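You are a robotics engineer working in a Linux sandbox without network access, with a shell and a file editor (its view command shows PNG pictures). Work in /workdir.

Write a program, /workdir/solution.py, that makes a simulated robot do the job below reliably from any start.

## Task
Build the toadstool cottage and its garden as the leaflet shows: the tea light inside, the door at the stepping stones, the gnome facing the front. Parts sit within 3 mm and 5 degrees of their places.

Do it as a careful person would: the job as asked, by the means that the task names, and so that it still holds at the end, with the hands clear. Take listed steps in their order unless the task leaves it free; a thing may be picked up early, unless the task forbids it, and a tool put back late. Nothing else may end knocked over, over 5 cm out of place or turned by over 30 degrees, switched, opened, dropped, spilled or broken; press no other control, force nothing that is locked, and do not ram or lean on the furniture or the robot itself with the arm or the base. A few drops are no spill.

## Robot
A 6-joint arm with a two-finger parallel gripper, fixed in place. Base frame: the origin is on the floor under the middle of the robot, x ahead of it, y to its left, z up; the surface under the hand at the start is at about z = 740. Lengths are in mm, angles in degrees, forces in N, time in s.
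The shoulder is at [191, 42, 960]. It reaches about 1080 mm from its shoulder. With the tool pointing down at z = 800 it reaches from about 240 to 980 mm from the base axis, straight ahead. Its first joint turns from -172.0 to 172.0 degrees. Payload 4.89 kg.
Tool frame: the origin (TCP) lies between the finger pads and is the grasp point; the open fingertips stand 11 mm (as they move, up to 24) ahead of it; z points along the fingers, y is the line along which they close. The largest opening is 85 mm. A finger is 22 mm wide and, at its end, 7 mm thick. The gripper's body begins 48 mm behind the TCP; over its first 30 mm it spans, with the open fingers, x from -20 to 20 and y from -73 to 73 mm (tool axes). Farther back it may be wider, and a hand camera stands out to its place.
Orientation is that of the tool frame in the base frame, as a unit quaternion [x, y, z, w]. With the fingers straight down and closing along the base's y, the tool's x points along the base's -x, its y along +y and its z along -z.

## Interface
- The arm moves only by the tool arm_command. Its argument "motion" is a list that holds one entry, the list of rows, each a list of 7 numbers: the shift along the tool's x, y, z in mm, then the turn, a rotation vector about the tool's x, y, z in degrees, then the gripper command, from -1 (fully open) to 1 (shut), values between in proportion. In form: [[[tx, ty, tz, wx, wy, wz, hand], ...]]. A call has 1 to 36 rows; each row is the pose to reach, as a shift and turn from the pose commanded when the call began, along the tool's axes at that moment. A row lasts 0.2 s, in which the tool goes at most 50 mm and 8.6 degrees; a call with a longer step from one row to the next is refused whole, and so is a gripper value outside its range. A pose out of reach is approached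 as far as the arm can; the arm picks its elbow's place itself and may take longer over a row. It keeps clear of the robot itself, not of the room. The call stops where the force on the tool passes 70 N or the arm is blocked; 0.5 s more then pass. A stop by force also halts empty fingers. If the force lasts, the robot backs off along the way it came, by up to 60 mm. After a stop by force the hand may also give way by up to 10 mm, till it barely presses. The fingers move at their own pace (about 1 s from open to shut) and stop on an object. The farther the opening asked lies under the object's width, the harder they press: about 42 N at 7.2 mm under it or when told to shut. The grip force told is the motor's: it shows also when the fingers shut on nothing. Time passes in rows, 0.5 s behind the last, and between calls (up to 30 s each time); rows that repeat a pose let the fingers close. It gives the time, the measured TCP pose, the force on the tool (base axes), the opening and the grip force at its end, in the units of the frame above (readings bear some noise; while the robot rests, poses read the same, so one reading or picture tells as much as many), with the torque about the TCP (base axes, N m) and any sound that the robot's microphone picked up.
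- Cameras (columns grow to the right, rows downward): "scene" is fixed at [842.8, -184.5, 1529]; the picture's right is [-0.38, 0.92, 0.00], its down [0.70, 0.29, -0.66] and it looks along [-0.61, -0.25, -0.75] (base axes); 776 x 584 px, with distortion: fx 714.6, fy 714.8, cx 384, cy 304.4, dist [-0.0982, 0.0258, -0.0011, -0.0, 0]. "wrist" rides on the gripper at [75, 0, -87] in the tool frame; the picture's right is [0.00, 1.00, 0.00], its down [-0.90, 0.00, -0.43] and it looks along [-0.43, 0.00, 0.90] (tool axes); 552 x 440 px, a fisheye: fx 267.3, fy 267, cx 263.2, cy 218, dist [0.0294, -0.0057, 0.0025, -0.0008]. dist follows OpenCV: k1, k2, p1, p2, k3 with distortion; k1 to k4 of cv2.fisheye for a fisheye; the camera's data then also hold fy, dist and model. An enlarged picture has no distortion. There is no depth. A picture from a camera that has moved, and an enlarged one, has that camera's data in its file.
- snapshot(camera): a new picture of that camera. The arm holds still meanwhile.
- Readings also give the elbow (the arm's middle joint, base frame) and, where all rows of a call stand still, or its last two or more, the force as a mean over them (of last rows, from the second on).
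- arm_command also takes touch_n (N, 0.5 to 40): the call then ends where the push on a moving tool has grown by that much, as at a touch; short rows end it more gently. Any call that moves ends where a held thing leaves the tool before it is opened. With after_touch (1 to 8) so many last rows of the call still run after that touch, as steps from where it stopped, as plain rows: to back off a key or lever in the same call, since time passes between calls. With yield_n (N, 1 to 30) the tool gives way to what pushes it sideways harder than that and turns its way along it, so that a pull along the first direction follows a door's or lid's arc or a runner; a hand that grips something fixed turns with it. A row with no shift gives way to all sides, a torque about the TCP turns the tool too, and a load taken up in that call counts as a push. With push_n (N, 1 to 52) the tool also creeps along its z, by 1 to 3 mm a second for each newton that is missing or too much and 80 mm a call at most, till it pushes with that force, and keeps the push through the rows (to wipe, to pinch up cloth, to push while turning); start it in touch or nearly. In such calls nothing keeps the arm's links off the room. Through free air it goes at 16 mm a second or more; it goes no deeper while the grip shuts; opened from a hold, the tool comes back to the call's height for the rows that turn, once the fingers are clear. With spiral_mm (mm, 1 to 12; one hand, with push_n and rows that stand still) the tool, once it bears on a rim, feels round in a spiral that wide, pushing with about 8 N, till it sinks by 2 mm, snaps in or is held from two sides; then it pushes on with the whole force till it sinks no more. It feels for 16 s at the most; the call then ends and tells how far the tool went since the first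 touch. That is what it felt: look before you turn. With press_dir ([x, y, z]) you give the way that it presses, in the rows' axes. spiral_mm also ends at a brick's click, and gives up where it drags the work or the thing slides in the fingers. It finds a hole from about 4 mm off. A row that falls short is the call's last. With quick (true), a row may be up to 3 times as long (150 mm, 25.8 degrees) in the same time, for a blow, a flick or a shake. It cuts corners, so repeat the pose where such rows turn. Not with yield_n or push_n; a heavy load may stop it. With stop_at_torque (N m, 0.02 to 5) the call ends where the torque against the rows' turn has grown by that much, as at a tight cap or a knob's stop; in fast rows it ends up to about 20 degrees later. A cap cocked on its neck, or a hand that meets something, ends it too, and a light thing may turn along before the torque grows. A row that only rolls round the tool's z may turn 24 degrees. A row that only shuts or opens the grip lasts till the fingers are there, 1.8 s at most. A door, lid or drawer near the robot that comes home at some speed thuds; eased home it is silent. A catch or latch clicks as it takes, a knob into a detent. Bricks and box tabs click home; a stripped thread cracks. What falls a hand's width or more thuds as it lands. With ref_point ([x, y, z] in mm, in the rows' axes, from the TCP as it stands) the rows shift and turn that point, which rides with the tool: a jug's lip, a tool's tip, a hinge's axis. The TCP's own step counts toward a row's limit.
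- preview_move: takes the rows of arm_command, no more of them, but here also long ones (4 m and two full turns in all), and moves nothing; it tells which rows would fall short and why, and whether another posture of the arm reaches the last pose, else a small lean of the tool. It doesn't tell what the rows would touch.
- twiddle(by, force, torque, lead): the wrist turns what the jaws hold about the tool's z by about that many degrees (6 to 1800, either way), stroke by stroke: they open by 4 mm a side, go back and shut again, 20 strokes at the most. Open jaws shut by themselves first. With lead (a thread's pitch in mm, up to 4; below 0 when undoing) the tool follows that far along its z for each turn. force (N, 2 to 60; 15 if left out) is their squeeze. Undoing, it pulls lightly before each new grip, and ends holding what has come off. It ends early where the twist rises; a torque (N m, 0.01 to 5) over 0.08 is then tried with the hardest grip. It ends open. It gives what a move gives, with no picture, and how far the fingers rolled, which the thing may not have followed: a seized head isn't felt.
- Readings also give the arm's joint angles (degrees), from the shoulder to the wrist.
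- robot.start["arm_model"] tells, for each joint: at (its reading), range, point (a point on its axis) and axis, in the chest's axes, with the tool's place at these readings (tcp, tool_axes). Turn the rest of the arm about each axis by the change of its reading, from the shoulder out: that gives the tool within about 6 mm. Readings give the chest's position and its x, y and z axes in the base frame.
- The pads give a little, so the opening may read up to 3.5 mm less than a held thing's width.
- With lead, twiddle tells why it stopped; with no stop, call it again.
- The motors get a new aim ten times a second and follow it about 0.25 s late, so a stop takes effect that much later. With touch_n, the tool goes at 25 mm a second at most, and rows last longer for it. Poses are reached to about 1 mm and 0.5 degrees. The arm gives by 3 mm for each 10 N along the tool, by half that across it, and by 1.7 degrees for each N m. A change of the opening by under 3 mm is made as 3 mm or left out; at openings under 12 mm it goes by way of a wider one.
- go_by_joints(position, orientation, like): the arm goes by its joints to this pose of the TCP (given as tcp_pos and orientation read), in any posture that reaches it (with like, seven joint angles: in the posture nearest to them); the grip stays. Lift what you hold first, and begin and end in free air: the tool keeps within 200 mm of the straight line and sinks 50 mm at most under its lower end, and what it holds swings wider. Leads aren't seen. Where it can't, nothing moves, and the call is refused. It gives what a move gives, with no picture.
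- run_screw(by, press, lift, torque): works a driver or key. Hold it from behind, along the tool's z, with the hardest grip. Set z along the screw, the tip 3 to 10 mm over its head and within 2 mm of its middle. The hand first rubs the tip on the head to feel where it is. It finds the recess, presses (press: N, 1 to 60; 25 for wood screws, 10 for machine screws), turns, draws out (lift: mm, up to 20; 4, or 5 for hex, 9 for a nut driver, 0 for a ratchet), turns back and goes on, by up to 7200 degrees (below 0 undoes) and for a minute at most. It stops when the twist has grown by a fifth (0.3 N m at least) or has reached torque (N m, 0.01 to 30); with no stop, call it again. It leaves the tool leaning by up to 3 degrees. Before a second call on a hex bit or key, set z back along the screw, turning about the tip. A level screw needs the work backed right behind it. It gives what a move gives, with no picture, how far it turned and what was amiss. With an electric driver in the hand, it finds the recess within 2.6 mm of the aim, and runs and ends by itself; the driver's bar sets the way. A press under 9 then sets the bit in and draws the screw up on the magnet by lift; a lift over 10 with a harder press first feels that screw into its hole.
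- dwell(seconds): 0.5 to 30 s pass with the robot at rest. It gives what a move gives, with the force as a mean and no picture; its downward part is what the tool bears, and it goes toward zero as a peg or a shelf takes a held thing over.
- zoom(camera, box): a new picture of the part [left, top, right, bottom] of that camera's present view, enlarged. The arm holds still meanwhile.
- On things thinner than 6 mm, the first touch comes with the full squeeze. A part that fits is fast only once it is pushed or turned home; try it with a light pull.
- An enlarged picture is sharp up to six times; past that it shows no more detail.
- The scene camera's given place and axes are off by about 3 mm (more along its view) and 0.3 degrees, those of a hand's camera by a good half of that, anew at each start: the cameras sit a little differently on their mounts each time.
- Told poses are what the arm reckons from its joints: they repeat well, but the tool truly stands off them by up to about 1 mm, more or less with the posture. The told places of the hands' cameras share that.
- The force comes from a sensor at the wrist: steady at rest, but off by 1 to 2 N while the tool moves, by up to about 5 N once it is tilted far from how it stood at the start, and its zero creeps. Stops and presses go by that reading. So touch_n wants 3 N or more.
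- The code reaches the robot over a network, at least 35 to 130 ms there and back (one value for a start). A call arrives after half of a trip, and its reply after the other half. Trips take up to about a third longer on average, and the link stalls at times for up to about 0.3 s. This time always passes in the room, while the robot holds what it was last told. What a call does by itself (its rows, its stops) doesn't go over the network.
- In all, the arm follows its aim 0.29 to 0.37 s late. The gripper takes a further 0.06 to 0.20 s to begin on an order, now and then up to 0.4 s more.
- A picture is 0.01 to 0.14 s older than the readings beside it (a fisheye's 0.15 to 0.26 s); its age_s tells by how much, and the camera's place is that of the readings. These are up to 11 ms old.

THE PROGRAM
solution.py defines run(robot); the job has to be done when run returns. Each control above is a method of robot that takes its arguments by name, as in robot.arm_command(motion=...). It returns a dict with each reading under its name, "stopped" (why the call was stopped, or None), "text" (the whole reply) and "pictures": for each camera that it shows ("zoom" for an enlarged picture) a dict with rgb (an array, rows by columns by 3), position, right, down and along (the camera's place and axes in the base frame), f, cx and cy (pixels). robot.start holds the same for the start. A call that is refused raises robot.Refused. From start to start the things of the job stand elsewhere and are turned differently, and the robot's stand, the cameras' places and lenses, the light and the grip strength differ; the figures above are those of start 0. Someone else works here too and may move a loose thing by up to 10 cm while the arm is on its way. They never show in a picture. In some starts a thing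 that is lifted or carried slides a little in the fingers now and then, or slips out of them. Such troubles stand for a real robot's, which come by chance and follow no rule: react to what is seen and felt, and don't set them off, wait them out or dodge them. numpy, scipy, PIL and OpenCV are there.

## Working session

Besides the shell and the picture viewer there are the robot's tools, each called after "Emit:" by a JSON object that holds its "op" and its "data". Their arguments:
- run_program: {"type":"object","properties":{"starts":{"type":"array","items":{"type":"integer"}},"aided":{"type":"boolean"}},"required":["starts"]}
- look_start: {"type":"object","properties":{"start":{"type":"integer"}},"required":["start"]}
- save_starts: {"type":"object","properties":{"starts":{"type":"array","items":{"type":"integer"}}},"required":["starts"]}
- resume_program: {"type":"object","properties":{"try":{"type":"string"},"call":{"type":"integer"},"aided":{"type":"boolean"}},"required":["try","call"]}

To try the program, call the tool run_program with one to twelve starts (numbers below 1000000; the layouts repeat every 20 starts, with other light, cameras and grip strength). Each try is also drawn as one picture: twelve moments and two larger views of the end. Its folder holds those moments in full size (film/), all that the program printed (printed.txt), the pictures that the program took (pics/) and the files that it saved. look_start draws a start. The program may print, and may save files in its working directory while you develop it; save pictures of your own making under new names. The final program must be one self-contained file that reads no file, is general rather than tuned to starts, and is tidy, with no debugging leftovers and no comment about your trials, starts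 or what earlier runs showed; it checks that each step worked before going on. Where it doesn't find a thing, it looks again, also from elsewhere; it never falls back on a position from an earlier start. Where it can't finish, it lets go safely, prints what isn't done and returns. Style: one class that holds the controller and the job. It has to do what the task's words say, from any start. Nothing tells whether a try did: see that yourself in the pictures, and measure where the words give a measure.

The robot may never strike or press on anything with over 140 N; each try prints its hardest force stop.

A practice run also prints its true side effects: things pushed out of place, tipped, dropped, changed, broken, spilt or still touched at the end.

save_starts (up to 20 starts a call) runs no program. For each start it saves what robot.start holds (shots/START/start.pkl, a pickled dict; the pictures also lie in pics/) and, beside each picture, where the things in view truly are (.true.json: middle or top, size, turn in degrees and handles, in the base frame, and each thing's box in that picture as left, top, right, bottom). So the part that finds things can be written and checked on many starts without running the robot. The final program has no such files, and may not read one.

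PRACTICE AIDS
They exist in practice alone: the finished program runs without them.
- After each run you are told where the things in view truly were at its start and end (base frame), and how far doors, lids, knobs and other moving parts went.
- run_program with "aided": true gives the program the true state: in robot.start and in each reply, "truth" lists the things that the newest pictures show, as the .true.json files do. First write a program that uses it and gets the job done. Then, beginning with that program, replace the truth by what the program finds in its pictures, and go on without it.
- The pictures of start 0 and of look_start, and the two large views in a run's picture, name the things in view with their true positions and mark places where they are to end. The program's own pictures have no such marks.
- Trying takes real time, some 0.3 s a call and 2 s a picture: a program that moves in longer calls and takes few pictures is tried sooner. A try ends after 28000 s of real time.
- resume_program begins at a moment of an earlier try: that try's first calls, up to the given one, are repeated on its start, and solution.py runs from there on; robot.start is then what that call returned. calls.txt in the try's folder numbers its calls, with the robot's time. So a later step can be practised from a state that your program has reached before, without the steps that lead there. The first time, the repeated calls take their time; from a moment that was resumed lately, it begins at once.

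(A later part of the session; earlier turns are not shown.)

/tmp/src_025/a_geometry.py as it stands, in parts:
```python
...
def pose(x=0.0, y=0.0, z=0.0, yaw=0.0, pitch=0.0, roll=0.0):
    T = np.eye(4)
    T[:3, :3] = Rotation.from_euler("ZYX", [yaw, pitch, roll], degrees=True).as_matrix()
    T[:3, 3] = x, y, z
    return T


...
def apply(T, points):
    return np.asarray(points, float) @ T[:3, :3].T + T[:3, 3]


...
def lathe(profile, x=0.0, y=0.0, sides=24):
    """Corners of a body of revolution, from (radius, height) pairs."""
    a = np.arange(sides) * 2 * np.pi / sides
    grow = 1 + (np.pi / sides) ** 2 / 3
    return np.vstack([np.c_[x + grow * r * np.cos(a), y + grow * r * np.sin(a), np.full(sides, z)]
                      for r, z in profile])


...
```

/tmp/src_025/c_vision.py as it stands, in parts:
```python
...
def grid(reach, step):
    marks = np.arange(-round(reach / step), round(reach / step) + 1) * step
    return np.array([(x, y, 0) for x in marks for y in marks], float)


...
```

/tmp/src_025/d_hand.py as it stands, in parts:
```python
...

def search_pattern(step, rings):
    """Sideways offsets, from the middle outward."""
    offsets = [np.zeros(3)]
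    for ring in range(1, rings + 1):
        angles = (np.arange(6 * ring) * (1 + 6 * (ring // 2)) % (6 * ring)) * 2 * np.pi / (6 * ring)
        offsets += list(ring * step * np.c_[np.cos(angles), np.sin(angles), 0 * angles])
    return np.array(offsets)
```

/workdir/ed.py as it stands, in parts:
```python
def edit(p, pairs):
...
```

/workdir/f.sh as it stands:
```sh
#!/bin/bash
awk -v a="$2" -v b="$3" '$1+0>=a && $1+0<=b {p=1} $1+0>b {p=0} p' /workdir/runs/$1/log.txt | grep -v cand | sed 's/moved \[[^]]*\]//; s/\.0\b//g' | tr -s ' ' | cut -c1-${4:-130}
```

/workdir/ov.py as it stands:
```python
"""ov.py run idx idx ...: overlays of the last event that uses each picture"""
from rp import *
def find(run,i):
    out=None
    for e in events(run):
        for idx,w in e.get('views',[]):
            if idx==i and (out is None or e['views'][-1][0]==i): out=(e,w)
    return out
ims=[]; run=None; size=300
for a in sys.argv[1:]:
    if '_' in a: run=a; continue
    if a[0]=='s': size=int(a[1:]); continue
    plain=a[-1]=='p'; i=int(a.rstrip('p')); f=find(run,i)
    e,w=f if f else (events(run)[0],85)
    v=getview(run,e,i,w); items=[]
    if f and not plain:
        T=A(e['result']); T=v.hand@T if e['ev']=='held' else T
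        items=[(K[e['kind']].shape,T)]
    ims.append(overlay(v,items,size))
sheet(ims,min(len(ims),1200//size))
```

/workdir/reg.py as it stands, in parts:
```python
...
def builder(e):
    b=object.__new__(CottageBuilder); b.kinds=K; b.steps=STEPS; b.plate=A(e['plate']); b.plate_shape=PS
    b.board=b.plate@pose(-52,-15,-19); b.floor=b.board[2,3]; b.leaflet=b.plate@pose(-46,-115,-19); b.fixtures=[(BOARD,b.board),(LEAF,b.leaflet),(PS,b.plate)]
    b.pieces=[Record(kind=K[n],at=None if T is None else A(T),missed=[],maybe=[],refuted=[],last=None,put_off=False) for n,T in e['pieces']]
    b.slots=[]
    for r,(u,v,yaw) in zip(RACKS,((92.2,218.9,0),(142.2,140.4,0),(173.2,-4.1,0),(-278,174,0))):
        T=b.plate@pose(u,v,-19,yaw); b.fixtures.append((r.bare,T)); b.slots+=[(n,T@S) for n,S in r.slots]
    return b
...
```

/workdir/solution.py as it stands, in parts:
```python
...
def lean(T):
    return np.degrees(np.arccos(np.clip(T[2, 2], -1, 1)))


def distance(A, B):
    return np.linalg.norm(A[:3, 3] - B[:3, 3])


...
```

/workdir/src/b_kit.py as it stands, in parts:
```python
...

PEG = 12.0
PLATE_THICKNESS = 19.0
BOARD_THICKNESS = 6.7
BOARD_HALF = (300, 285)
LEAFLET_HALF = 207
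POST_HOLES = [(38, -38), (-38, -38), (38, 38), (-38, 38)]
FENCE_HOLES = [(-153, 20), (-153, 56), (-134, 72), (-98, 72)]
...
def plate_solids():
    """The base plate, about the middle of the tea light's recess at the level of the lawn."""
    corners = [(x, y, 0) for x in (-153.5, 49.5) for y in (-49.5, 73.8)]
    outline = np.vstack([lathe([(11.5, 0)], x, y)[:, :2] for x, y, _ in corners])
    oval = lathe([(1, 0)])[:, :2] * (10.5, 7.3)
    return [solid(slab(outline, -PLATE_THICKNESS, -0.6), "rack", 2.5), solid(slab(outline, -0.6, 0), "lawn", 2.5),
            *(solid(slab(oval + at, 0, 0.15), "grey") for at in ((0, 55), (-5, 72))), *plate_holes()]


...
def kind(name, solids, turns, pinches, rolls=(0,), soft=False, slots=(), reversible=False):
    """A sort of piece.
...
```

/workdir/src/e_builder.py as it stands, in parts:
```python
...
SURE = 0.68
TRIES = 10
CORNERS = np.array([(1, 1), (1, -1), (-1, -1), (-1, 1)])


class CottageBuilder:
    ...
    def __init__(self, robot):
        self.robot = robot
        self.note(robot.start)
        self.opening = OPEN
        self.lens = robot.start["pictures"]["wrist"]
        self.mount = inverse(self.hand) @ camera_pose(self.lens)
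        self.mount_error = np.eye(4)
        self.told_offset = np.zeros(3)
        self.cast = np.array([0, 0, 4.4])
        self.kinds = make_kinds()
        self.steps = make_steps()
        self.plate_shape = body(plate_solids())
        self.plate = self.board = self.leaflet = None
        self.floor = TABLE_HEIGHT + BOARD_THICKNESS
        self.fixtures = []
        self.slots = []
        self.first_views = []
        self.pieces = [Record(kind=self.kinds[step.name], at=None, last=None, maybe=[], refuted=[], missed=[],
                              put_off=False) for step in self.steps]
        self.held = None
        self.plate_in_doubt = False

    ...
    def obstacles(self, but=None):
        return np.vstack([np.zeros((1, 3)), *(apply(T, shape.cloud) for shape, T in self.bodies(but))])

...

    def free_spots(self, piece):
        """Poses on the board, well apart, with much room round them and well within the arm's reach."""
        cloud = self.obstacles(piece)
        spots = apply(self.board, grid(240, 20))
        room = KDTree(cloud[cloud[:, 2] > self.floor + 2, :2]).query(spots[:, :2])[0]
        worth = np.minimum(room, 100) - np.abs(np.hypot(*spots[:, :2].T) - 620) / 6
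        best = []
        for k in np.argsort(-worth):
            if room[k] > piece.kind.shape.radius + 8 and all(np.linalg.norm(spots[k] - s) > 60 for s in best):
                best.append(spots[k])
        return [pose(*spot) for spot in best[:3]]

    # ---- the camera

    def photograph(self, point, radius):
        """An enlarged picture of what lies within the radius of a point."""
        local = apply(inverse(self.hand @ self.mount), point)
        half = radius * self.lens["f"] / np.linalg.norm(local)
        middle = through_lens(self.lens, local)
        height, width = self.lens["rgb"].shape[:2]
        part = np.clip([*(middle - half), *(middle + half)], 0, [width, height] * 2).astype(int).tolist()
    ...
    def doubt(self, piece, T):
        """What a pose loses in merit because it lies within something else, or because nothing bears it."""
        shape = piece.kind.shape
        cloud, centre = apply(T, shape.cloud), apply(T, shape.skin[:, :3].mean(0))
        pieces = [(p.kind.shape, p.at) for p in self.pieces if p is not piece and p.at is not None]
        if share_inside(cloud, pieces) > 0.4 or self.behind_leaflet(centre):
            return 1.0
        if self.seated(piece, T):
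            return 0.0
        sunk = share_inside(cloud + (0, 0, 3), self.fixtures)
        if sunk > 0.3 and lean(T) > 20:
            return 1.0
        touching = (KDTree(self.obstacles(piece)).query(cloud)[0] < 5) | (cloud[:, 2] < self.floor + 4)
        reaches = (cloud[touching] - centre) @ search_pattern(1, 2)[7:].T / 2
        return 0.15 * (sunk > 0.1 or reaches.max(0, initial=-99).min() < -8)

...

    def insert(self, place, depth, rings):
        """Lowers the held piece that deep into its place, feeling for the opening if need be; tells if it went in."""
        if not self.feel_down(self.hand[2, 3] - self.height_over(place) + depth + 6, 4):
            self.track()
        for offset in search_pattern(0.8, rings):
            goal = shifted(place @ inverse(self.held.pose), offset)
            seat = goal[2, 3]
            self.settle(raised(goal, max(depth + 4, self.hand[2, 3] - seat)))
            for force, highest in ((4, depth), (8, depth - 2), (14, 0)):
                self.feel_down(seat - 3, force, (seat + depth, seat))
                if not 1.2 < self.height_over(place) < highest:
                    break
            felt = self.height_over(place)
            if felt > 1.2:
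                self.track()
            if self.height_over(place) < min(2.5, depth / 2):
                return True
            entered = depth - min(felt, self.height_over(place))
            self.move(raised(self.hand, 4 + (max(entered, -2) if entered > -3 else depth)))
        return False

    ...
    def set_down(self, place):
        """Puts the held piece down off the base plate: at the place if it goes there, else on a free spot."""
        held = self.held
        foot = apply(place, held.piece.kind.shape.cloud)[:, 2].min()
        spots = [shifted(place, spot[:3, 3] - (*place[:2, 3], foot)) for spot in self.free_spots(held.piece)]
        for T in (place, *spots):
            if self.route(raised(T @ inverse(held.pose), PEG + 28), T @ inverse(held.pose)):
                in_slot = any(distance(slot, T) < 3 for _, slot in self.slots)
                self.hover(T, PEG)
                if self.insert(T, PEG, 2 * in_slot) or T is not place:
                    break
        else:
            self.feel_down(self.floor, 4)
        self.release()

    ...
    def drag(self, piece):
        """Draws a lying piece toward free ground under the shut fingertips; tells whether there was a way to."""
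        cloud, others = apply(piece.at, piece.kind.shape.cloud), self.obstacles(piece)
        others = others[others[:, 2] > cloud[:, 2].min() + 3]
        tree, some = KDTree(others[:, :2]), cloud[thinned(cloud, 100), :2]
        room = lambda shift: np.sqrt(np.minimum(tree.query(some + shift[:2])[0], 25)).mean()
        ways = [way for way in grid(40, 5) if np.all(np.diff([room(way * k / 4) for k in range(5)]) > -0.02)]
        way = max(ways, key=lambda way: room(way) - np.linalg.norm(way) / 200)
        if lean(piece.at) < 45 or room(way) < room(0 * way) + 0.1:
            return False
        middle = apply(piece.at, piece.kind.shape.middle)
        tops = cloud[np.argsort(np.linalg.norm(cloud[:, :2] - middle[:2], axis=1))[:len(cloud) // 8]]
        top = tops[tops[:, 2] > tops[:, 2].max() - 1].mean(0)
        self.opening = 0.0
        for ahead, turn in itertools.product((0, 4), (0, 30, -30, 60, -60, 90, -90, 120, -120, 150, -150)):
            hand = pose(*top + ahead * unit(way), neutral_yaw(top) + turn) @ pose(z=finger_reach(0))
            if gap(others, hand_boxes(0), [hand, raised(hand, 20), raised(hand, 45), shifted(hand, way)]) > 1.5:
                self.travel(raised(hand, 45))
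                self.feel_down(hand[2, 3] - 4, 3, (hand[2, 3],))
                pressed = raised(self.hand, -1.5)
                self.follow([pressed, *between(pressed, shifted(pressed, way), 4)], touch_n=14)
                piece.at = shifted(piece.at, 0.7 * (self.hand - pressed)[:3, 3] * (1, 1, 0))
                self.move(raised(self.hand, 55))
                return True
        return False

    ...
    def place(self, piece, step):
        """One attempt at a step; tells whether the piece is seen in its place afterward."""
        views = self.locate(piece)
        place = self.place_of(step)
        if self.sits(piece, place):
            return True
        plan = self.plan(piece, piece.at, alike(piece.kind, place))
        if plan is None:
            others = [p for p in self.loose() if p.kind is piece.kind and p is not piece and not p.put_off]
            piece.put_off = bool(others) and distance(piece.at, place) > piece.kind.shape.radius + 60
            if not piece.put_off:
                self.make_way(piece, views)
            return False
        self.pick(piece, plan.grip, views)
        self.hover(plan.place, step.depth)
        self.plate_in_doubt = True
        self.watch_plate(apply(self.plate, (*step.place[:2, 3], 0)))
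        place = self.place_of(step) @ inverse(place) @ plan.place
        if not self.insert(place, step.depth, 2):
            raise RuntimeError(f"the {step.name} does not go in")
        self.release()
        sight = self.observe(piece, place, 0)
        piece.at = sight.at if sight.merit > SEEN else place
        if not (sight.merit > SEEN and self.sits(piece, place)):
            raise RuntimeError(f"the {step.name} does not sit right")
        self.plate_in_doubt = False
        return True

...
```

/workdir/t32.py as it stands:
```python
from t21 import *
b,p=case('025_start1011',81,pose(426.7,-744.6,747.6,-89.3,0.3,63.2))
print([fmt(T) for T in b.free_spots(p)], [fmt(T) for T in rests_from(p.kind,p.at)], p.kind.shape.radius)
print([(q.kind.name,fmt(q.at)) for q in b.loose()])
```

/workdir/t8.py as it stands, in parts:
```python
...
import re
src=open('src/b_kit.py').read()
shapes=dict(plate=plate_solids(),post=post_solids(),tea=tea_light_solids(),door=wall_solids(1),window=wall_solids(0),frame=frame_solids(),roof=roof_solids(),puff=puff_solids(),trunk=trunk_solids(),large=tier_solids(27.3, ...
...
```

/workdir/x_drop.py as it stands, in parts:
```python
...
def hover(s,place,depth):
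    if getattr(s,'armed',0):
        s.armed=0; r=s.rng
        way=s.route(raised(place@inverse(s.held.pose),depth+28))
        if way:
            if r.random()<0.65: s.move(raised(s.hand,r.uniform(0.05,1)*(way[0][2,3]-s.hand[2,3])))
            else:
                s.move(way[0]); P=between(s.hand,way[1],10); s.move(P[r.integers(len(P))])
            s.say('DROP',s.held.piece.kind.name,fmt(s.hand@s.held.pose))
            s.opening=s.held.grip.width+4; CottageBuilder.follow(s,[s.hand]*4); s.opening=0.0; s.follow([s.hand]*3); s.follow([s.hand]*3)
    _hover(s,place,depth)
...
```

```bash
cd /workdir; python - <<'EOF'
from ed import edit
edit('e_builder.py',[
(("    def free_spots(self, piece):","    # ---- the camera"),'''    def free_spots(self, piece):
        """Poses on the board or the lawn, well apart, with much room round them and well within the arm's reach."""
        cloud, radius, rated, best = self.obstacles(piece), piece.kind.shape.radius, [], []
        for T, half, cost in ((self.board, BOARD_HALF, 0), (self.plate @ pose(*LAWN_MIDDLE), LAWN_HALF, 15)):
            local = grid(280, 10)
            spots, to_rim = apply(T, local), (half - np.abs(local[:, :2])).min(1)
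            room = np.minimum(KDTree(cloud[cloud[:, 2] > T[2, 3] + 2, :2]).query(spots[:, :2])[0], to_rim + radius / 2)
            worth = np.minimum(room, 100) - np.abs(np.hypot(*spots[:, :2].T) - 620) / 6 - cost
            rated += [(worth[k], spots[k]) for k in np.flatnonzero(room > radius + 8)]
        for _, spot in sorted(rated, key=lambda item: -item[0]):
            if len(best) < 3 and all(np.linalg.norm(spot - other) > 45 for other in best):
                best.append(spot)
        return [pose(*spot) for spot in best]

'''),
('"""Puts the held piece down off the base plate: at the place if it goes there, else on a free spot."""','"""Puts the held piece down for the time being: at the place if it goes there, else on a free spot."""'),
])
edit('b_kit.py',[("LEAFLET_HALF = 207\n","LAWN_MIDDLE = (-52, 12.15)\nLAWN_HALF = (113, 73.15)\nLEAFLET_HALF = 207\n"),
("""    corners = [(x, y, 0) for x in (-153.5, 49.5) for y in (-49.5, 73.8)]
    outline = np.vstack([lathe([(11.5, 0)], x, y)[:, :2] for x, y, _ in corners])
""","""    corners = LAWN_MIDDLE + CORNERS * np.subtract(LAWN_HALF, 11.5)
    outline = np.vstack([lathe([(11.5, 0)], x, y)[:, :2] for x, y in corners])
"""),
("PEG = 12.0\n","CORNERS = np.array([(1, 1), (1, -1), (-1, -1), (-1, 1)])\nPEG = 12.0\n")])
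edit('e_builder.py',[("CORNERS = np.array([(1, 1), (1, -1), (-1, -1), (-1, 1)])\n","")])
EOF
python t32.py | head -4; n=$(grep -n "STEP smoke" runs/025_start1019/log.txt | cut -d: -f1); m=$(grep -n "STEP fir trunk" runs/025_start1019/log.txt | cut -d: -f1); sed -n "$n,${m}p" runs/025_start1019/log.txt | grep -v "  stop\|cand " | cut -c1-170
```

```text
025_start1011 window wall (426.7 -744.6 747.6|-89.3 0.3 63.2)
   direct 2s None
   detour 16s ('cost 19.2', '(0.0 16.5 48.4|90.0 75.0 -0.0)', 80, '(198.8 -704.8 769.2|180.0 0.0 90.0)')
['(198.8 -672.8 765.9|0.0 0.0 0.0)', '(208.7 -722.8 765.9|0.0 0.0 0.0)', '(8.7 -839.8 746.9|0.0 0.0 0.0)'] ['(-32.0 0.0 3.3|90.0 0.0 90.0)', '(-0.0 0.0 64.0|90.0 0.0 -180.0)'] 46.02999022376607
 709   754 STEP smoke puff cpu 78
 715   761   fit smoke puff [103] (573.5 -552.1 749.2|-84.0 -26.0 -94.9) 0.54 moved [-1.24 -0.09  0.36] 
 722   767   fit smoke puff [103, 104] (573.6 -551.8 749.1|-72.3 -67.7 -107.4) 0.55 moved [ 0.17  0.24 -0.06] 
 729   775   fit smoke puff [103, 104, 105] (573.6 -551.9 749.1|-75.9 -59.9 -103.6) 0.53 moved [-0.05 -0.1   0.01] 
 729   775   fit smoke puff [103, 104, 105] (573.7 -552.0 748.5|-84.6 76.3 -87.5) 0.58 moved [-0.02 -0.03 -0.02] 
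 729   775   fit smoke puff [103, 104, 105] (616.8 -540.8 739.9|150.6 0.0 0.0) 0.14 moved [-0.08  0.01  0.11] 
 735   787   fit smoke puff [106] (573.5 -553.9 739.9|87.2 0.0 0.0) 0.12 moved [-13.8   -2.4  -19.89] 
 741   790   fit smoke puff [107] (597.9 -550.2 739.9|2.2 0.0 0.0) 0.13 moved [ 5.44  0.48 -7.35] 
 758   790   plan  5.4s cost 6.9 grip (-14.8 -2.8 38.9|13.7 -45.0 0.0) 31 hand (308.1 -617.3 934.0|13.8 -45.0 0.0)
 764   801   fit smoke puff [103, 104, 105, 108] (573.7 -551.8 748.7|-85.5 75.2 -88.5) 0.60 moved [0.03 0.15 0.22] 
 773   814    fingers 0.0 16.6
 783   824   hover [110] 16.6 (-0.3 1.2 -0.0|0.7 0.2 0.7) 
 784   824   plate moved [ 0.47 -0.54] (323.5 -615.0 765.6|0.2 0.0 0.0)
 948   986   NOT IN tries 19 (-0.7 1.3 16.6|0.1 -0.2 0.1)
!!! Trying again: the smoke puff does not go in.
 957   993   hover [131] 16.6 (-0.0 0.1 -0.0|0.2 0.0 0.2) 
 964  1005   seated tries 0 (-0.9 -0.6 -0.1|0.3 0.2 -0.0)
 984  1020   plate again (323.0 -614.7 765.6|-0.0 0.0 0.0)
 990  1029   fit smoke puff [135] (572.9 -551.3 749.5|-84.5 79.3 -87.2) 0.57 moved [-0.76  0.8  -0.17] 
 997  1035   fit smoke puff [135, 136] (573.5 -551.7 748.6|-81.3 72.2 -83.4) 0.54 moved [ 0.62 -0.31 -0.91] 
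1004  1044   fit smoke puff [135, 136, 137] (573.7 -551.6 748.5|-82.2 80.1 -84.8) 0.55 moved [ 0.19  0.06 -0.15] 
1004  1044   fit smoke puff [135, 136, 137] (573.7 -551.6 748.5|-82.5 81.0 -85.1) 0.55 moved [-0.07  0.01  0.02] 
1004  1044   fit smoke puff [135, 136, 137] (624.9 -560.5 736.4|-120.1 14.1 62.7) 0.34 moved [-1.87 -4.28 -3.03] 
1027  1044   plan  9.8s cost 6.6 grip (-14.9 -1.9 38.9|9.8 -45.0 -0.0) 31 hand (307.9 -616.6 934.0|9.8 -45.0 -0.0)
1034  1062   fit smoke puff [135, 136, 137, 138] (573.7 -551.5 748.5|-84.2 77.4 -86.9) 0.58 moved [0.04 0.13 0.09] 
1039  1071    fingers 0.0 16.6
1049  1080   hover [140] 16.6 (-0.3 1.8 -0.0|1.9 0.3 1.9) 
1050  1080   plate moved [ 0.64 -0.6 ] (323.6 -615.3 765.6|0.0 0.0 0.0)
1206  1244   NOT IN tries 19 (-1.2 1.1 17.2|-0.1 -0.1 -0.1)
!!! Trying again: the smoke puff does not go in.
1215  1252   hover [161] 16.3 (0.0 -0.3 0.0|-0.4 -0.1 -0.4) 
1222  1264   seated tries 0 (-0.7 -0.2 -0.5|-0.3 0.2 0.3)
1242  1278   plate again (323.1 -614.9 765.6|-0.0 0.0 0.0)
1248  1286   fit smoke puff [165] (572.3 -551.9 748.8|-82.9 80.2 -85.4) 0.57 moved [-0.95 -0.43 -0.45] 
1255  1293   fit smoke puff [165, 166] (572.7 -551.9 748.7|-85.8 62.3 -87.8) 0.54 moved [ 0.38  0.01 -0.1 ] 
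1262  1303   fit smoke puff [165, 166, 167] (572.6 -551.9 748.6|-83.0 78.6 -85.2) 0.56 moved [-0.08  0.02 -0.04] 
1262  1303   fit smoke puff [165, 166, 167] (572.7 -551.9 748.6|-84.9 69.4 -87.1) 0.56 moved [ 0.03 -0.02 -0.02] 
1262  1303   fit smoke puff [165, 166, 167] (622.5 -561.1 734.1|-123.8 15.3 57.3) 0.34 moved [-3.29 -4.39 -5.96] 
1285  1303   plan  12.4s cost 6.7 grip (-14.9 -2.2 38.9|11.3 -45.0 0.0) 31 hand (308.1 -617.1 934.0|11.3 -45.0 -0.0)
1292  1324   fit smoke puff [165, 166, 167, 168] (572.6 -551.9 748.6|-83.5 78.2 -86.0) 0.58 moved [-0.02 -0.02  0.02] 
1298  1333    fingers 0.0 16.3
1308  1343   hover [170] 16.3 (-0.2 1.0 -0.0|0.0 0.0 0.0) 
1427  1467   seated tries 14 (-1.7 -1.0 2.4|0.0 -0.4 -0.3)
1435  1475   fit smoke puff [186] (323.6 -614.8 895.1|-0.8 0.0 0.0) 0.62 moved [0.62 0.08 0.  ] 
1440  1479   fit smoke puff [186, 187] (321.4 -615.5 897.0|-3.1 1.2 0.4) 0.62 moved [-2.21 -0.68  1.9 ] 
1446  1484   fit smoke puff [186, 187, 188] (321.1 -614.5 897.0|1.5 1.7 2.6) 0.60 moved [-0.27  0.97 -0.02] 
1446  1484 STEP fir trunk cpu 147
```

```bash
cd /workdir; sed -n "/STEP roof/,/STEP smoke/p" runs/025_start1019/log.txt | tail -4 | cut -c1-150;  ./f.sh 025_start1019 784 870 | cut -c1-120 | head -24; ./f.sh 025_start1019 1380 1430 | cut -c1-120 | tail -12; python ov.py 025_start1019 s330 108 110 115 170 185 186 >/dev/null
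```

```text
 695   742   seated tries 0 (0.2 -0.2 1.0|-0.3 0.1 -0.0)
 703   749   fit roof [101] (322.6 -614.4 833.1|179.6 0.0 0.0) 0.81 moved [-0.67 -0.7   0.  ] 
 709   754   fit roof [101, 102] (322.9 -614.5 833.1|179.6 0.0 0.0) 0.79 moved [ 0.3  -0.09  0.  ] 
 709   754 STEP smoke puff cpu 78
 784 824 plate (323.5 -615 765.6|0.2 0 0)
 791 835 stop 4 to z 930.9 at [308.5, -618.2, 948.5] [-0.7, 2.3, 2.7] 16.6 
 800 844 stop 4 to z 930.9 at [309.5, -618.7, 948.3] [-1.1, 2.1, 2.5] 16.6 
 809 852 stop 4 to z 930.9 at [309, -618.2, 948.3] [-0.6, 1.9, 2.5] 16.6 
 818 861 stop 4 to z 930.9 at [308.5, -617.6, 948.1] [-0.7, 2.3, 3] 16.6 
 827 870 stop 4 to z 930.9 at [307.5, -618.2, 948.5] [-0.7, 2.5, 2.8] 16.6 
 832 874 stop 4 to z 930.9 at [308, -619.3, 948.3] [-1.3, 2.2, 2.5] 16.6 
 841 883 stop 4 to z 930.9 at [309.3, -619.5, 948.4] [-1, 2.7, 3.2] 16.6 
 850 892 stop 4 to z 930.9 at [310.7, -617.9, 948.4] [-1.4, 2.5, 2.6] 16.6 
 859 900 stop 4 to z 930.9 at [307.2, -619.2, 948.1] [-0.8, 2.5, 2.4] 16.6 
 868 910 stop 4 to z 930.9 at [309.3, -617.6, 948.4] [-1.3, 2.7, 2.5] 16.6 
1384 1422 stop 4 to z 931 at [306.7, -618.9, 936.6] [-1.8, 2.4, 3.6] 16.3 
1385 1423 stop 8 to z 931 at [306.6, -618.9, 936.6] [-2, 2.3, 4.2] 16.3 
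1396 1435 stop 4 to z 931 at [308.7, -616.9, 948.4] [-2, 1.9, 3.5] 16.3 
1402 1440 stop 4 to z 931 at [308.1, -619.5, 948.2] [-2.1, 2.2, 3.6] 16.3 
1411 1450 stop 4 to z 931 at [308, -616.2, 948.5] [-2, 2.5, 3.6] 16.3 
1417 1456 stop 4 to z 931 at [310, -618.7, 948.3] [-1.8, 2.1, 3.8] 16.3 
1422 1462 stop 4 to z 931 at [306.9, -618.3, 936.5] [-1.9, 2.3, 4.1] 16.3 
1423 1464 stop 8 to z 931 at [306.6, -618.5, 936.4] [-2, 2.1, 4.3] 16.3 
1427 1467 seated tries 14 (-1.7 -1 2.4|0 -0.4 -0.3)
```

View /workdir/pics/a.png

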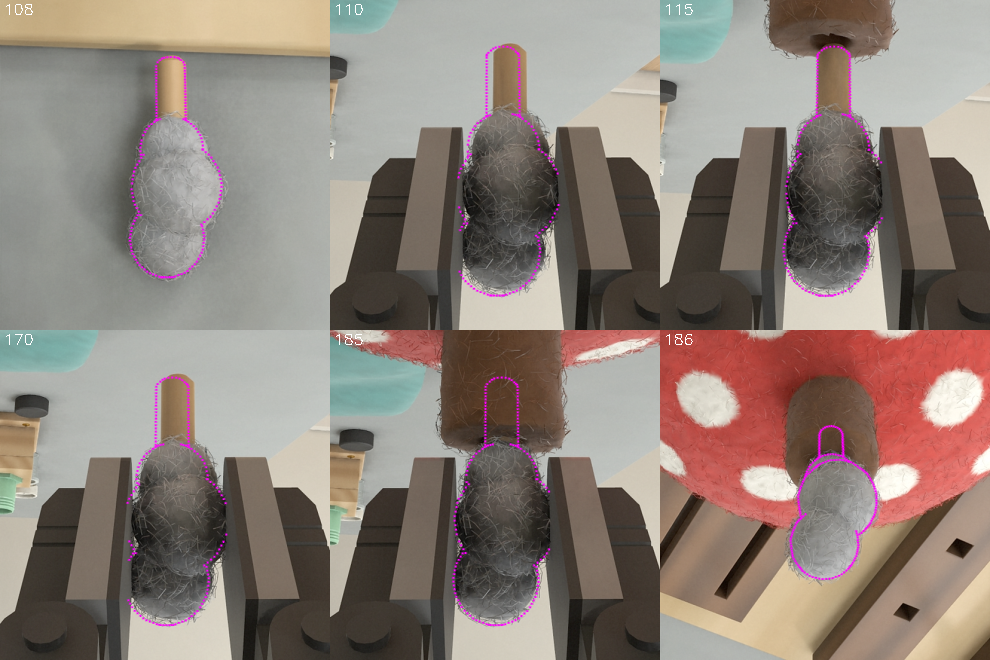

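```bash
cd /workdir; python - <<'EOF'
from ed import edit
s=open('src/d_hand.py').read()
i=s.index('def search_pattern')
s=s[:i]+'''def ring(count, stride=1):
    """Level directions all round; the stride (prime to the count) mixes their order."""
    angles = np.arange(count) * stride * 2 * np.pi / count
    return np.c_[np.cos(angles), np.sin(angles), 0 * angles]
'''
open('src/d_hand.py','w').write(s)
edit('e_builder.py',[
("TRIES = 10\n","TRIES = 10\nSEARCH = np.vstack([np.zeros(3), 0.8 * ring(6), 1.6 * ring(12, 7), 2.8 * ring(12, 7)])\n"),
("search_pattern(1, 2)[7:].T / 2","ring(12).T"),
('''    def insert(self, place, depth, rings):
        """Lowers the held piece that deep into its place, feeling for the opening if need be; tells if it went in."""
''','''    def insert(self, place, depth, offsets):
        """Lowers the held piece that deep into its place, feeling for the opening at the offsets; tells if it is in."""
'''),
("for offset in search_pattern(0.8, rings):","for offset in offsets:"),
("self.insert(T, PEG, 2 * in_slot)","self.insert(T, PEG, SEARCH if in_slot else SEARCH[:1])"),
("self.insert(place, step.depth, 2)","self.insert(place, step.depth, SEARCH)"),
("put_off=False) for step","dragged=[], put_off=False) for step"),
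("""        if lean(piece.at) < 45 or room(way) < room(0 * way) + 0.1:
            return False
""","""        in_vain = sum(distance(piece.at, T) < 4 for T in piece.dragged) > 0
        if in_vain or lean(piece.at) < 45 or room(way) < room(0 * way) + 0.1:
            return False
        piece.dragged.append(piece.at)
""".replace("sum(distance(piece.at, T) < 4 for T in piece.dragged) > 0","any(distance(piece.at, T) < 4 for T in piece.dragged)")),
])
edit('/workdir/reg.py',[("missed=[],maybe=[]","missed=[],dragged=[],maybe=[]")])
EOF
grep -n "ring" src/b_kit.py | head; sed -i 's/r.random()<0.65/r.random()<0.5/' x_drop.py
python t32.py | head -3; ./build.sh; awk 'length>120{print FILENAME":"FNR}' src/[a-y]*.py; cat x_drop.py >> solution.py
```

```text
64:    ring = np.c_[np.cos(a), np.sin(a)]
65:    rim = 50 * ring / np.abs(ring).max(1, keepdims=True)
66:    sectors = [solid(slab([*(26.95 * ring[k:k + 2]), *rim[k:k + 2]], 0, 10), "board", 1.2) for k in range(24)]
025_start1011 window wall (426.7 -744.6 747.6|-89.3 0.3 63.2)
   direct 2s None
   detour 16s ('cost 19.2', '(0.0 16.5 48.4|90.0 75.0 -0.0)', 80, '(198.8 -704.8 769.2|180.0 0.0 90.0)')
2061 solution.py
```

```bash
cd /workdir; sed -i '64,66s/ring/spokes/g' src/b_kit.py; ./build.sh; cat x_drop.py >> solution.py; sed -n 62,67p src/b_kit.py
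```

```text
2061 solution.py
    """Sectors round the middle hole, with the peg holes marked on both faces."""
    a = np.radians(np.arange(0, 361, 15))
    spokes = np.c_[np.cos(a), np.sin(a)]
    rim = 50 * spokes / np.abs(spokes).max(1, keepdims=True)
    sectors = [solid(slab([*(26.95 * spokes[k:k + 2]), *rim[k:k + 2]], 0, 10), "board", 1.2) for k in range(24)]
    for s in sectors:
```

Emit:
{"op": "run_program", "data": {"starts": [91,103,107,113,114,116]}}

```text
start 91: the program ran to its end; ended at 1634 s after 1485 calls; force stops 0; side effects: none; picture: runs/026_start91/film.png
truly, at the start (base frame, mm): grooved corner post middle [539.0, -574.0, 794.0], turned -180.0 degrees; grooved corner post middle [489.0, -574.0, 794.0], turned -180.0 degrees; grooved corner post middle [439.0, -574.0, 794.0], turned -180.0 degrees; grooved corner post middle [389.0, -575.0, 794.0], turned -180.0 degrees; battery tea light middle [314.0, -567.0, 764.0], turned -180.0 degrees; cream window wall middle [495.0, -700.0, 782.0], turned -180.0 degrees; cream window wall middle [495.0, -738.0, 782.0], turned -180.0 degrees; cream window wall middle [495.0, -776.0, 782.0], turned -180.0 degrees; brown door wall middle [495.0, -662.0, 782.0], turned -180.0 degrees; square ceiling frame middle [44.0, -541.0, 761.0], turned -180.0 degrees; red toadstool roof middle [52.0, -716.0, 784.0], turned -180.0 degrees; grey smoke puff middle [565.0, -607.0, 767.0], turned -79.0 degrees; fir trunk middle [539.0, -496.0, 791.0], turned -180.0 degrees; large fir tier middle [239.0, -563.0, 758.0], turned -180.0 degrees; middle fir tier middle [147.0, -507.0, 757.0], turned -175.0 degrees; top fir tier middle [234.0, -503.0, 761.0], turned -5.0 degrees
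truly, at the end (base frame, mm): grooved corner post middle [284.0, -676.0, 797.0], turned -180.0 degrees; grooved corner post middle [360.0, -676.0, 797.0], turned -180.0 degrees; grooved corner post middle [360.0, -752.0, 797.0], turned -180.0 degrees; cream window wall middle [360.0, -714.0, 798.0], turned 90.0 degrees; cream window wall middle [284.0, -714.0, 798.0], turned 91.0 degrees; brown door wall middle [321.0, -676.0, 798.0], turned -180.0 degrees; square ceiling frame middle [322.0, -715.0, 837.0], turned -180.0 degrees; red toadstool roof middle [322.0, -714.0, 871.0], turned -180.0 degrees; grey smoke puff middle [322.0, -714.0, 916.0], turned 177.0 degrees; large fir tier middle [199.0, -739.0, 795.0], turned 135.0 degrees; middle fir tier middle [199.0, -739.0, 816.0], turned 162.0 degrees; top fir tier middle [198.0, -739.0, 840.0], turned -20.0 degrees; white picket fence middle [206.0, -643.0, 774.0], turned -180.0 degrees; white picket fence middle [169.0, -677.0, 774.0], turned 91.0 degrees; blue felt gnome middle [246.0, -665.0, 785.0], turned -179.0 degrees; green garden base middle [270.0, -703.0, 756.0], turned -180.0 degrees
Trying again: the door wall slipped in the fingers.
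Trying again: the middle fir tier slipped in the fingers.
Trying again: the fence slipped in the fingers.
The cottage and its garden are built.

start 103: the program ran to its end; ended at 1709 s after 1588 calls; force stops 0; side effects: none; picture: runs/026_start103/film.png
truly, at the start (base frame, mm): grooved corner post middle [489.0, -624.0, 794.0], turned -180.0 degrees; grooved corner post middle [439.0, -624.0, 794.0], turned -180.0 degrees; grooved corner post middle [389.0, -624.0, 794.0], turned -180.0 degrees; grooved corner post middle [339.0, -625.0, 794.0], turned -180.0 degrees; battery tea light middle [264.0, -617.0, 764.0], turned -180.0 degrees; cream window wall middle [445.0, -750.0, 782.0], turned -180.0 degrees; cream window wall middle [445.0, -788.0, 782.0], turned -180.0 degrees; cream window wall middle [445.0, -826.0, 782.0], turned -180.0 degrees; brown door wall middle [445.0, -712.0, 782.0], turned -180.0 degrees; square ceiling frame middle [-6.0, -591.0, 761.0], turned -180.0 degrees; red toadstool roof middle [2.0, -766.0, 784.0], turned -180.0 degrees; grey smoke puff middle [439.0, -590.0, 767.0], turned -173.0 degrees; fir trunk middle [489.0, -546.0, 791.0], turned -180.0 degrees; large fir tier middle [189.0, -613.0, 758.0], turned -180.0 degrees; middle fir tier middle [84.0, -518.0, 757.0], turned 89.0 degrees; top fir tier middle [347.0, -505.0, 761.0], turned 93.0 degrees
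truly, at the end (base frame, mm): grooved corner post middle [234.0, -727.0, 797.0], turned -180.0 degrees; grooved corner post middle [310.0, -727.0, 797.0], turned 179.0 degrees; grooved corner post middle [235.0, -803.0, 797.0], turned -180.0 degrees; cream window wall middle [235.0, -766.0, 798.0], turned 91.0 degrees; brown door wall middle [272.0, -727.0, 798.0], turned -179.0 degrees; square ceiling frame middle [272.0, -765.0, 837.0], turned -179.0 degrees; red toadstool roof middle [273.0, -765.0, 871.0], turned -180.0 degrees; grey smoke puff middle [272.0, -765.0, 916.0], turned -179.0 degrees; large fir tier middle [147.0, -790.0, 795.0], turned 150.0 degrees; middle fir tier middle [148.0, -789.0, 816.0], turned 70.0 degrees; top fir tier middle [148.0, -789.0, 840.0], turned 78.0 degrees; white picket fence middle [156.0, -693.0, 774.0], turned -180.0 degrees; white picket fence middle [119.0, -727.0, 774.0], turned 90.0 degrees; blue felt gnome middle [196.0, -715.0, 785.0], turned -179.0 degrees; green garden base middle [220.0, -753.0, 756.0], turned -180.0 degrees; cottage project board middle [220.0, -785.0, 751.0], turned -180.0 degrees
Trying again: the post slipped in the fingers.
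Trying again: the post slipped in the fingers.
Trying again: the tea light slipped in the fingers.
Trying again: the arm did not get through.
Trying again: the middle fir tier slipped in the fingers.
Trying again: the fence slipped in the fingers.
Trying again: the fence slipped in the fingers.
The cottage and its garden are built.

start 107: the program ran to its end; ended at 2583 s after 2310 calls; force stops 0; side effects: none; picture: runs/026_start107/film.png
truly, at the start (base frame, mm): grooved corner post middle [589.0, -524.0, 794.0], turned -180.0 degrees; grooved corner post middle [539.0, -524.0, 794.0], turned -180.0 degrees; grooved corner post middle [489.0, -524.0, 794.0], turned -180.0 degrees; grooved corner post middle [439.0, -525.0, 794.0], turned -180.0 degrees; battery tea light middle [364.0, -517.0, 764.0], turned -180.0 degrees; cream window wall middle [545.0, -650.0, 782.0], turned -180.0 degrees; cream window wall middle [545.0, -688.0, 782.0], turned -180.0 degrees; cream window wall middle [545.0, -726.0, 782.0], turned -180.0 degrees; brown door wall middle [545.0, -612.0, 782.0], turned -180.0 degrees; square ceiling frame middle [94.0, -491.0, 761.0], turned -180.0 degrees; red toadstool roof middle [102.0, -666.0, 784.0], turned -180.0 degrees; grey smoke puff middle [462.0, -570.0, 767.0], turned 114.0 degrees; fir trunk middle [589.0, -446.0, 791.0], turned -180.0 degrees; large fir tier middle [278.0, -516.0, 758.0], turned -82.0 degrees; middle fir tier middle [207.0, -513.0, 757.0], turned -180.0 degrees; top fir tier middle [226.0, -423.0, 761.0], turned 104.0 degrees
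truly, at the end (base frame, mm): grooved corner post middle [334.0, -627.0, 797.0], turned 179.0 degrees; grooved corner post middle [410.0, -627.0, 797.0], turned -90.0 degrees; grooved corner post middle [410.0, -703.0, 797.0], turned -179.0 degrees; cream window wall middle [410.0, -665.0, 798.0], turned 90.0 degrees; cream window wall middle [334.0, -665.0, 798.0], turned 91.0 degrees; brown door wall middle [372.0, -627.0, 798.0], turned -180.0 degrees; square ceiling frame middle [372.0, -665.0, 837.0], turned -180.0 degrees; red toadstool roof middle [372.0, -665.0, 871.0], turned -179.0 degrees; grey smoke puff middle [435.0, -555.0, 755.0], turned -82.0 degrees; large fir tier middle [248.0, -689.0, 795.0], turned -95.0 degrees; middle fir tier middle [248.0, -689.0, 816.0], turned 166.0 degrees; top fir tier middle [248.0, -689.0, 840.0], turned 75.0 degrees; white picket fence middle [255.0, -593.0, 774.0], turned -179.0 degrees; white picket fence middle [218.0, -627.0, 774.0], turned 90.0 degrees; blue felt gnome middle [295.0, -615.0, 785.0], turned 180.0 degrees; green garden base middle [320.0, -653.0, 756.0], turned -180.0 degrees
Trying again: the post slipped in the fingers.
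Trying again: the post slipped in the fingers.
Trying again: the window wall slipped in the fingers.
Trying again: the door wall slipped in the fingers.
Trying again: there is no room to grip the smoke puff.
Trying again: there is no room to grip the smoke puff.
Trying again: there is no room to grip the smoke puff.
Trying again: there is no room to grip the smoke puff.
Trying again: there is no room to grip the smoke puff.
Trying again: there is no room to grip the smoke puff.
Trying again: there is no room to grip the smoke puff.
Trying again: there is no room to grip the smoke puff.
Trying again: there is no room to grip the smoke puff.
GAVE UP smoke puff
Trying again: the fir trunk slipped in the fingers.
Trying again: the large fir tier slipped in the fingers.
Trying again: the middle fir tier slipped in the fingers.
Trying again: the top fir tier slipped in the fingers.
Not done: smoke puff

start 113: the program ran to its end; ended at 3683 s after 3173 calls; force stops 0; side effects: none; picture: runs/026_start113/film.png
truly, at the start (base frame, mm): grooved corner post middle [539.0, -524.0, 794.0], turned -180.0 degrees; grooved corner post middle [489.0, -524.0, 794.0], turned -180.0 degrees; grooved corner post middle [439.0, -524.0, 794.0], turned -180.0 degrees; grooved corner post middle [389.0, -525.0, 794.0], turned -180.0 degrees; battery tea light middle [320.0, -533.0, 764.0], turned -168.0 degrees; cream window wall middle [495.0, -650.0, 782.0], turned -180.0 degrees; cream window wall middle [495.0, -688.0, 782.0], turned -180.0 degrees; cream window wall middle [495.0, -726.0, 782.0], turned -180.0 degrees; brown door wall middle [495.0, -612.0, 782.0], turned -180.0 degrees; square ceiling frame middle [44.0, -491.0, 761.0], turned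 -180.0 degrees; red toadstool roof middle [52.0, -666.0, 784.0], turned -180.0 degrees; grey smoke puff middle [543.0, -561.0, 767.0], turned 23.0 degrees; fir trunk middle [539.0, -446.0, 791.0], turned -180.0 degrees; large fir tier middle [239.0, -513.0, 758.0], turned -180.0 degrees; middle fir tier middle [157.0, -513.0, 757.0], turned -180.0 degrees; top fir tier middle [226.0, -414.0, 761.0], turned 33.0 degrees
truly, at the end (base frame, mm): grooved corner post middle [360.0, -627.0, 797.0], turned -180.0 degrees; grooved corner post middle [360.0, -703.0, 797.0], turned -180.0 degrees; grooved corner post middle [284.0, -627.0, 797.0], turned 0.0 degrees; cream window wall middle [284.0, -665.0, 798.0], turned -90.0 degrees; cream window wall middle [360.0, -665.0, 798.0], turned 90.0 degrees; brown door wall middle [322.0, -627.0, 798.0], turned 180.0 degrees; square ceiling frame middle [322.0, -665.0, 837.0], turned -180.0 degrees; red toadstool roof middle [321.0, -665.0, 871.0], turned 180.0 degrees; grey smoke puff middle [512.0, -566.0, 755.0], turned -134.0 degrees; large fir tier middle [197.0, -689.0, 795.0], turned 136.0 degrees; middle fir tier middle [198.0, -688.0, 816.0], turned 159.0 degrees; top fir tier middle [198.0, -688.0, 840.0], turned -27.0 degrees; white picket fence middle [206.0, -593.0, 774.0], turned 180.0 degrees; white picket fence middle [169.0, -627.0, 774.0], turned 90.0 degrees; blue felt gnome middle [246.0, -614.0, 785.0], turned -179.0 degrees; green garden base middle [270.0, -653.0, 756.0], turned -180.0 degrees
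Trying again: the post slipped in the fingers.
Trying again: the fingers met something at the post.
Trying again: the post slipped in the fingers.
Trying again: the post slipped in the fingers.
Trying again: the window wall slipped in the fingers.
Trying again: the window wall slipped in the fingers.
Trying again: the fingers did not close on the window wall.
Trying again: the window wall slipped in the fingers.
Trying again: the door wall slipped in the fingers.
Trying again: the ceiling frame slipped in the fingers.
Trying again: the smoke puff slipped in the fingers.
Trying again: there is no room to grip the smoke puff.
Trying again: there is no room to grip the smoke puff.
Trying again: there is no room to grip the smoke puff.
Trying again: there is no room to grip the smoke puff.
Trying again: there is no room to grip the smoke puff.
Trying again: there is no room to grip the smoke puff.
Trying again: there is no room to grip the smoke puff.
Trying again: there is no room to grip the smoke puff.
GAVE UP smoke puff
Trying again: the fir trunk slipped in the fingers.
Trying again: the middle fir tier slipped in the fingers.
Trying again: the fence slipped in the fingers.
Trying again: the gnome slipped in the fingers.
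Not done: smoke puff

start 114: the program ran to its end; ended at 12873 s after 10705 calls; force stops 0; side effects: tc gnome on the floor; picture: runs/026_start114/film.png
truly, at the start (base frame, mm): grooved corner post middle [589.0, -574.0, 794.0], turned -180.0 degrees; grooved corner post middle [539.0, -574.0, 794.0], turned -180.0 degrees; grooved corner post middle [489.0, -574.0, 794.0], turned -180.0 degrees; grooved corner post middle [439.0, -575.0, 794.0], turned -180.0 degrees; battery tea light middle [359.0, -545.0, 764.0], turned 77.0 degrees; cream window wall middle [545.0, -700.0, 782.0], turned -180.0 degrees; cream window wall middle [545.0, -738.0, 782.0], turned -180.0 degrees; cream window wall middle [545.0, -776.0, 782.0], turned -180.0 degrees; brown door wall middle [545.0, -662.0, 782.0], turned -180.0 degrees; square ceiling frame middle [94.0, -541.0, 761.0], turned -180.0 degrees; red toadstool roof middle [102.0, -716.0, 784.0], turned -180.0 degrees; grey smoke puff middle [591.0, -461.0, 767.0], turned 50.0 degrees; fir trunk middle [589.0, -496.0, 791.0], turned -180.0 degrees; large fir tier middle [289.0, -563.0, 758.0], turned -180.0 degrees; middle fir tier middle [207.0, -563.0, 757.0], turned -180.0 degrees; top fir tier middle [216.0, -469.0, 761.0], turned -134.0 degrees
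truly, at the end (base frame, mm): grooved corner post middle [332.0, -673.0, 797.0], turned -180.0 degrees; grooved corner post middle [408.0, -671.0, 797.0], turned -179.0 degrees; grooved corner post middle [410.0, -747.0, 797.0], turned -179.0 degrees; cream window wall middle [315.0, -761.0, 769.0], turned -12.0 degrees; cream window wall middle [416.0, -709.0, 798.0], turned 78.0 degrees; cream window wall middle [247.0, -679.0, 798.0], turned 91.0 degrees; brown door wall middle [371.0, -672.0, 798.0], turned -178.0 degrees; square ceiling frame middle [371.0, -710.0, 837.0], turned -178.0 degrees; red toadstool roof middle [371.0, -710.0, 871.0], turned -178.0 degrees; grey smoke puff middle [558.0, -457.0, 756.0], turned 44.0 degrees; large fir tier middle [247.0, -738.0, 795.0], turned 136.0 degrees; middle fir tier middle [248.0, -738.0, 816.0], turned 166.0 degrees; top fir tier middle [248.0, -738.0, 840.0], turned -133.0 degrees; white picket fence middle [253.0, -641.0, 774.0], turned 2.0 degrees; white picket fence middle [217.0, -676.0, 774.0], turned 91.0 degrees; blue felt gnome middle [501.0, -254.0, 11.0], turned -16.0 degrees
 the post slipped in the fingers.
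Trying again: the post slipped in the fingers.
Trying again: the post is no longer where it was.
Trying again: the tea light slipped in the fingers.
Trying again: the window wall slipped in the fingers.
Trying again: the fingers did not close on the window wall.
Trying again: there is no room to grip the window wall.
Trying again: there is no room to grip the window wall.
Trying again: there is no room to grip the window wall.
Trying again: there is no room to grip the window wall.
GAVE UP window wall
Trying again: the window wall slipped in the fingers.
Trying again: the window wall does not sit right.
Trying again: the window wall slipped in the fingers.
Trying again: the window wall does not go in.
Trying again: the window wall does not go in.
Trying again: the window wall does not go in.
Trying again: the window wall does not sit right.
Trying again: the window wall does not go in.
Trying again: the window wall does not go in.
Trying again: the window wall does not go in.
Trying again: the window wall does not go in.
Trying again: the window wall does not go in.
GAVE UP window wall
Trying again: the smoke puff slipped in the fingers.
Trying again: there is no room to grip the smoke puff.
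Trying again: there is no room to grip the smoke puff.
Trying again: there is no room to grip the smoke puff.
Trying again: there is no room to grip the smoke puff.
Trying again: there is no room to grip the smoke puff.
Trying again: there is no room to grip the smoke puff.
Trying again: there is no room to grip the smoke puff.
Trying again: there is no room to grip the smoke puff.
GAVE UP smoke puff
Trying again: the large fir tier slipped in the fingers.
Trying again: the middle fir tier slipped in the fingers.
Trying again: the fence does not sit right.
Trying again: the fence slipped in the fingers.
Trying again: the fence does not sit right.
Trying again: the fence does not sit right.
Trying again: the fence does not sit right.
Trying again: the gnome slipped in the fingers.
Trying again: the gnome is not to be found.
Trying again: the gnome is not to be found.
Trying again: the gnome is not to be found.
Trying again: the gnome is not to be found.
Trying again: the gnome is not to be found.
Trying again: the gnome is not to be found.
Trying again: the gnome is not to be found.
Trying again: the gnome is not to be found.
Trying again: the gnome is not to be found.
GAVE UP gnome
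Not done: window wall, window wall, smoke puff, gnome

start 116: the program ran to its end; ended at 2010 s after 1752 calls; force stops 0; side effects: none; picture: runs/026_start116/film.png
truly, at the start (base frame, mm): grooved corner post middle [589.0, -424.0, 794.0], turned -180.0 degrees; grooved corner post middle [539.0, -424.0, 794.0], turned -180.0 degrees; grooved corner post middle [489.0, -424.0, 794.0], turned -180.0 degrees; grooved corner post middle [439.0, -425.0, 794.0], turned -180.0 degrees; battery tea light middle [364.0, -417.0, 764.0], turned -180.0 degrees; cream window wall middle [545.0, -550.0, 782.0], turned -180.0 degrees; cream window wall middle [545.0, -588.0, 782.0], turned -180.0 degrees; cream window wall middle [545.0, -626.0, 782.0], turned -180.0 degrees; brown door wall middle [545.0, -512.0, 782.0], turned -180.0 degrees; square ceiling frame middle [94.0, -391.0, 761.0], turned -180.0 degrees; red toadstool roof middle [102.0, -566.0, 784.0], turned -180.0 degrees; grey smoke puff middle [582.0, -317.0, 767.0], turned 101.0 degrees; fir trunk middle [589.0, -346.0, 791.0], turned -180.0 degrees; large fir tier middle [289.0, -413.0, 758.0], turned -180.0 degrees; middle fir tier middle [241.0, -311.0, 757.0], turned 46.0 degrees; top fir tier middle [538.0, -469.0, 761.0], turned -11.0 degrees
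truly, at the end (base frame, mm): grooved corner post middle [334.0, -526.0, 797.0], turned -180.0 degrees; grooved corner post middle [410.0, -526.0, 797.0], turned 180.0 degrees; grooved corner post middle [334.0, -602.0, 797.0], turned 179.0 degrees; grooved corner post middle [410.0, -602.0, 797.0], turned 179.0 degrees; cream window wall middle [410.0, -564.0, 798.0], turned 90.0 degrees; cream window wall middle [334.0, -564.0, 798.0], turned 90.0 degrees; brown door wall middle [372.0, -526.0, 798.0], turned -180.0 degrees; square ceiling frame middle [372.0, -564.0, 837.0], turned -180.0 degrees; red toadstool roof middle [372.0, -565.0, 871.0], turned 180.0 degrees; grey smoke puff middle [372.0, -565.0, 916.0], turned 173.0 degrees; large fir tier middle [248.0, -588.0, 795.0], turned 135.0 degrees; middle fir tier middle [248.0, -588.0, 816.0], turned 16.0 degrees; top fir tier middle [248.0, -588.0, 840.0], turned -38.0 degrees; white picket fence middle [255.0, -492.0, 774.0], turned -180.0 degrees; white picket fence middle [219.0, -526.0, 774.0], turned 90.0 degrees; blue felt gnome middle [296.0, -514.0, 785.0], turned 178.0 degrees
Trying again: the tea light slipped in the fingers.
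Trying again: the door wall slipped in the fingers.
Trying again: the smoke puff slipped in the fingers.
Trying again: the fir trunk slipped in the fingers.
Trying again: the middle fir tier slipped in the fingers.
Trying again: the top fir tier slipped in the fingers.
Trying again: the fence slipped in the fingers.
The cottage and its garden are built.
```

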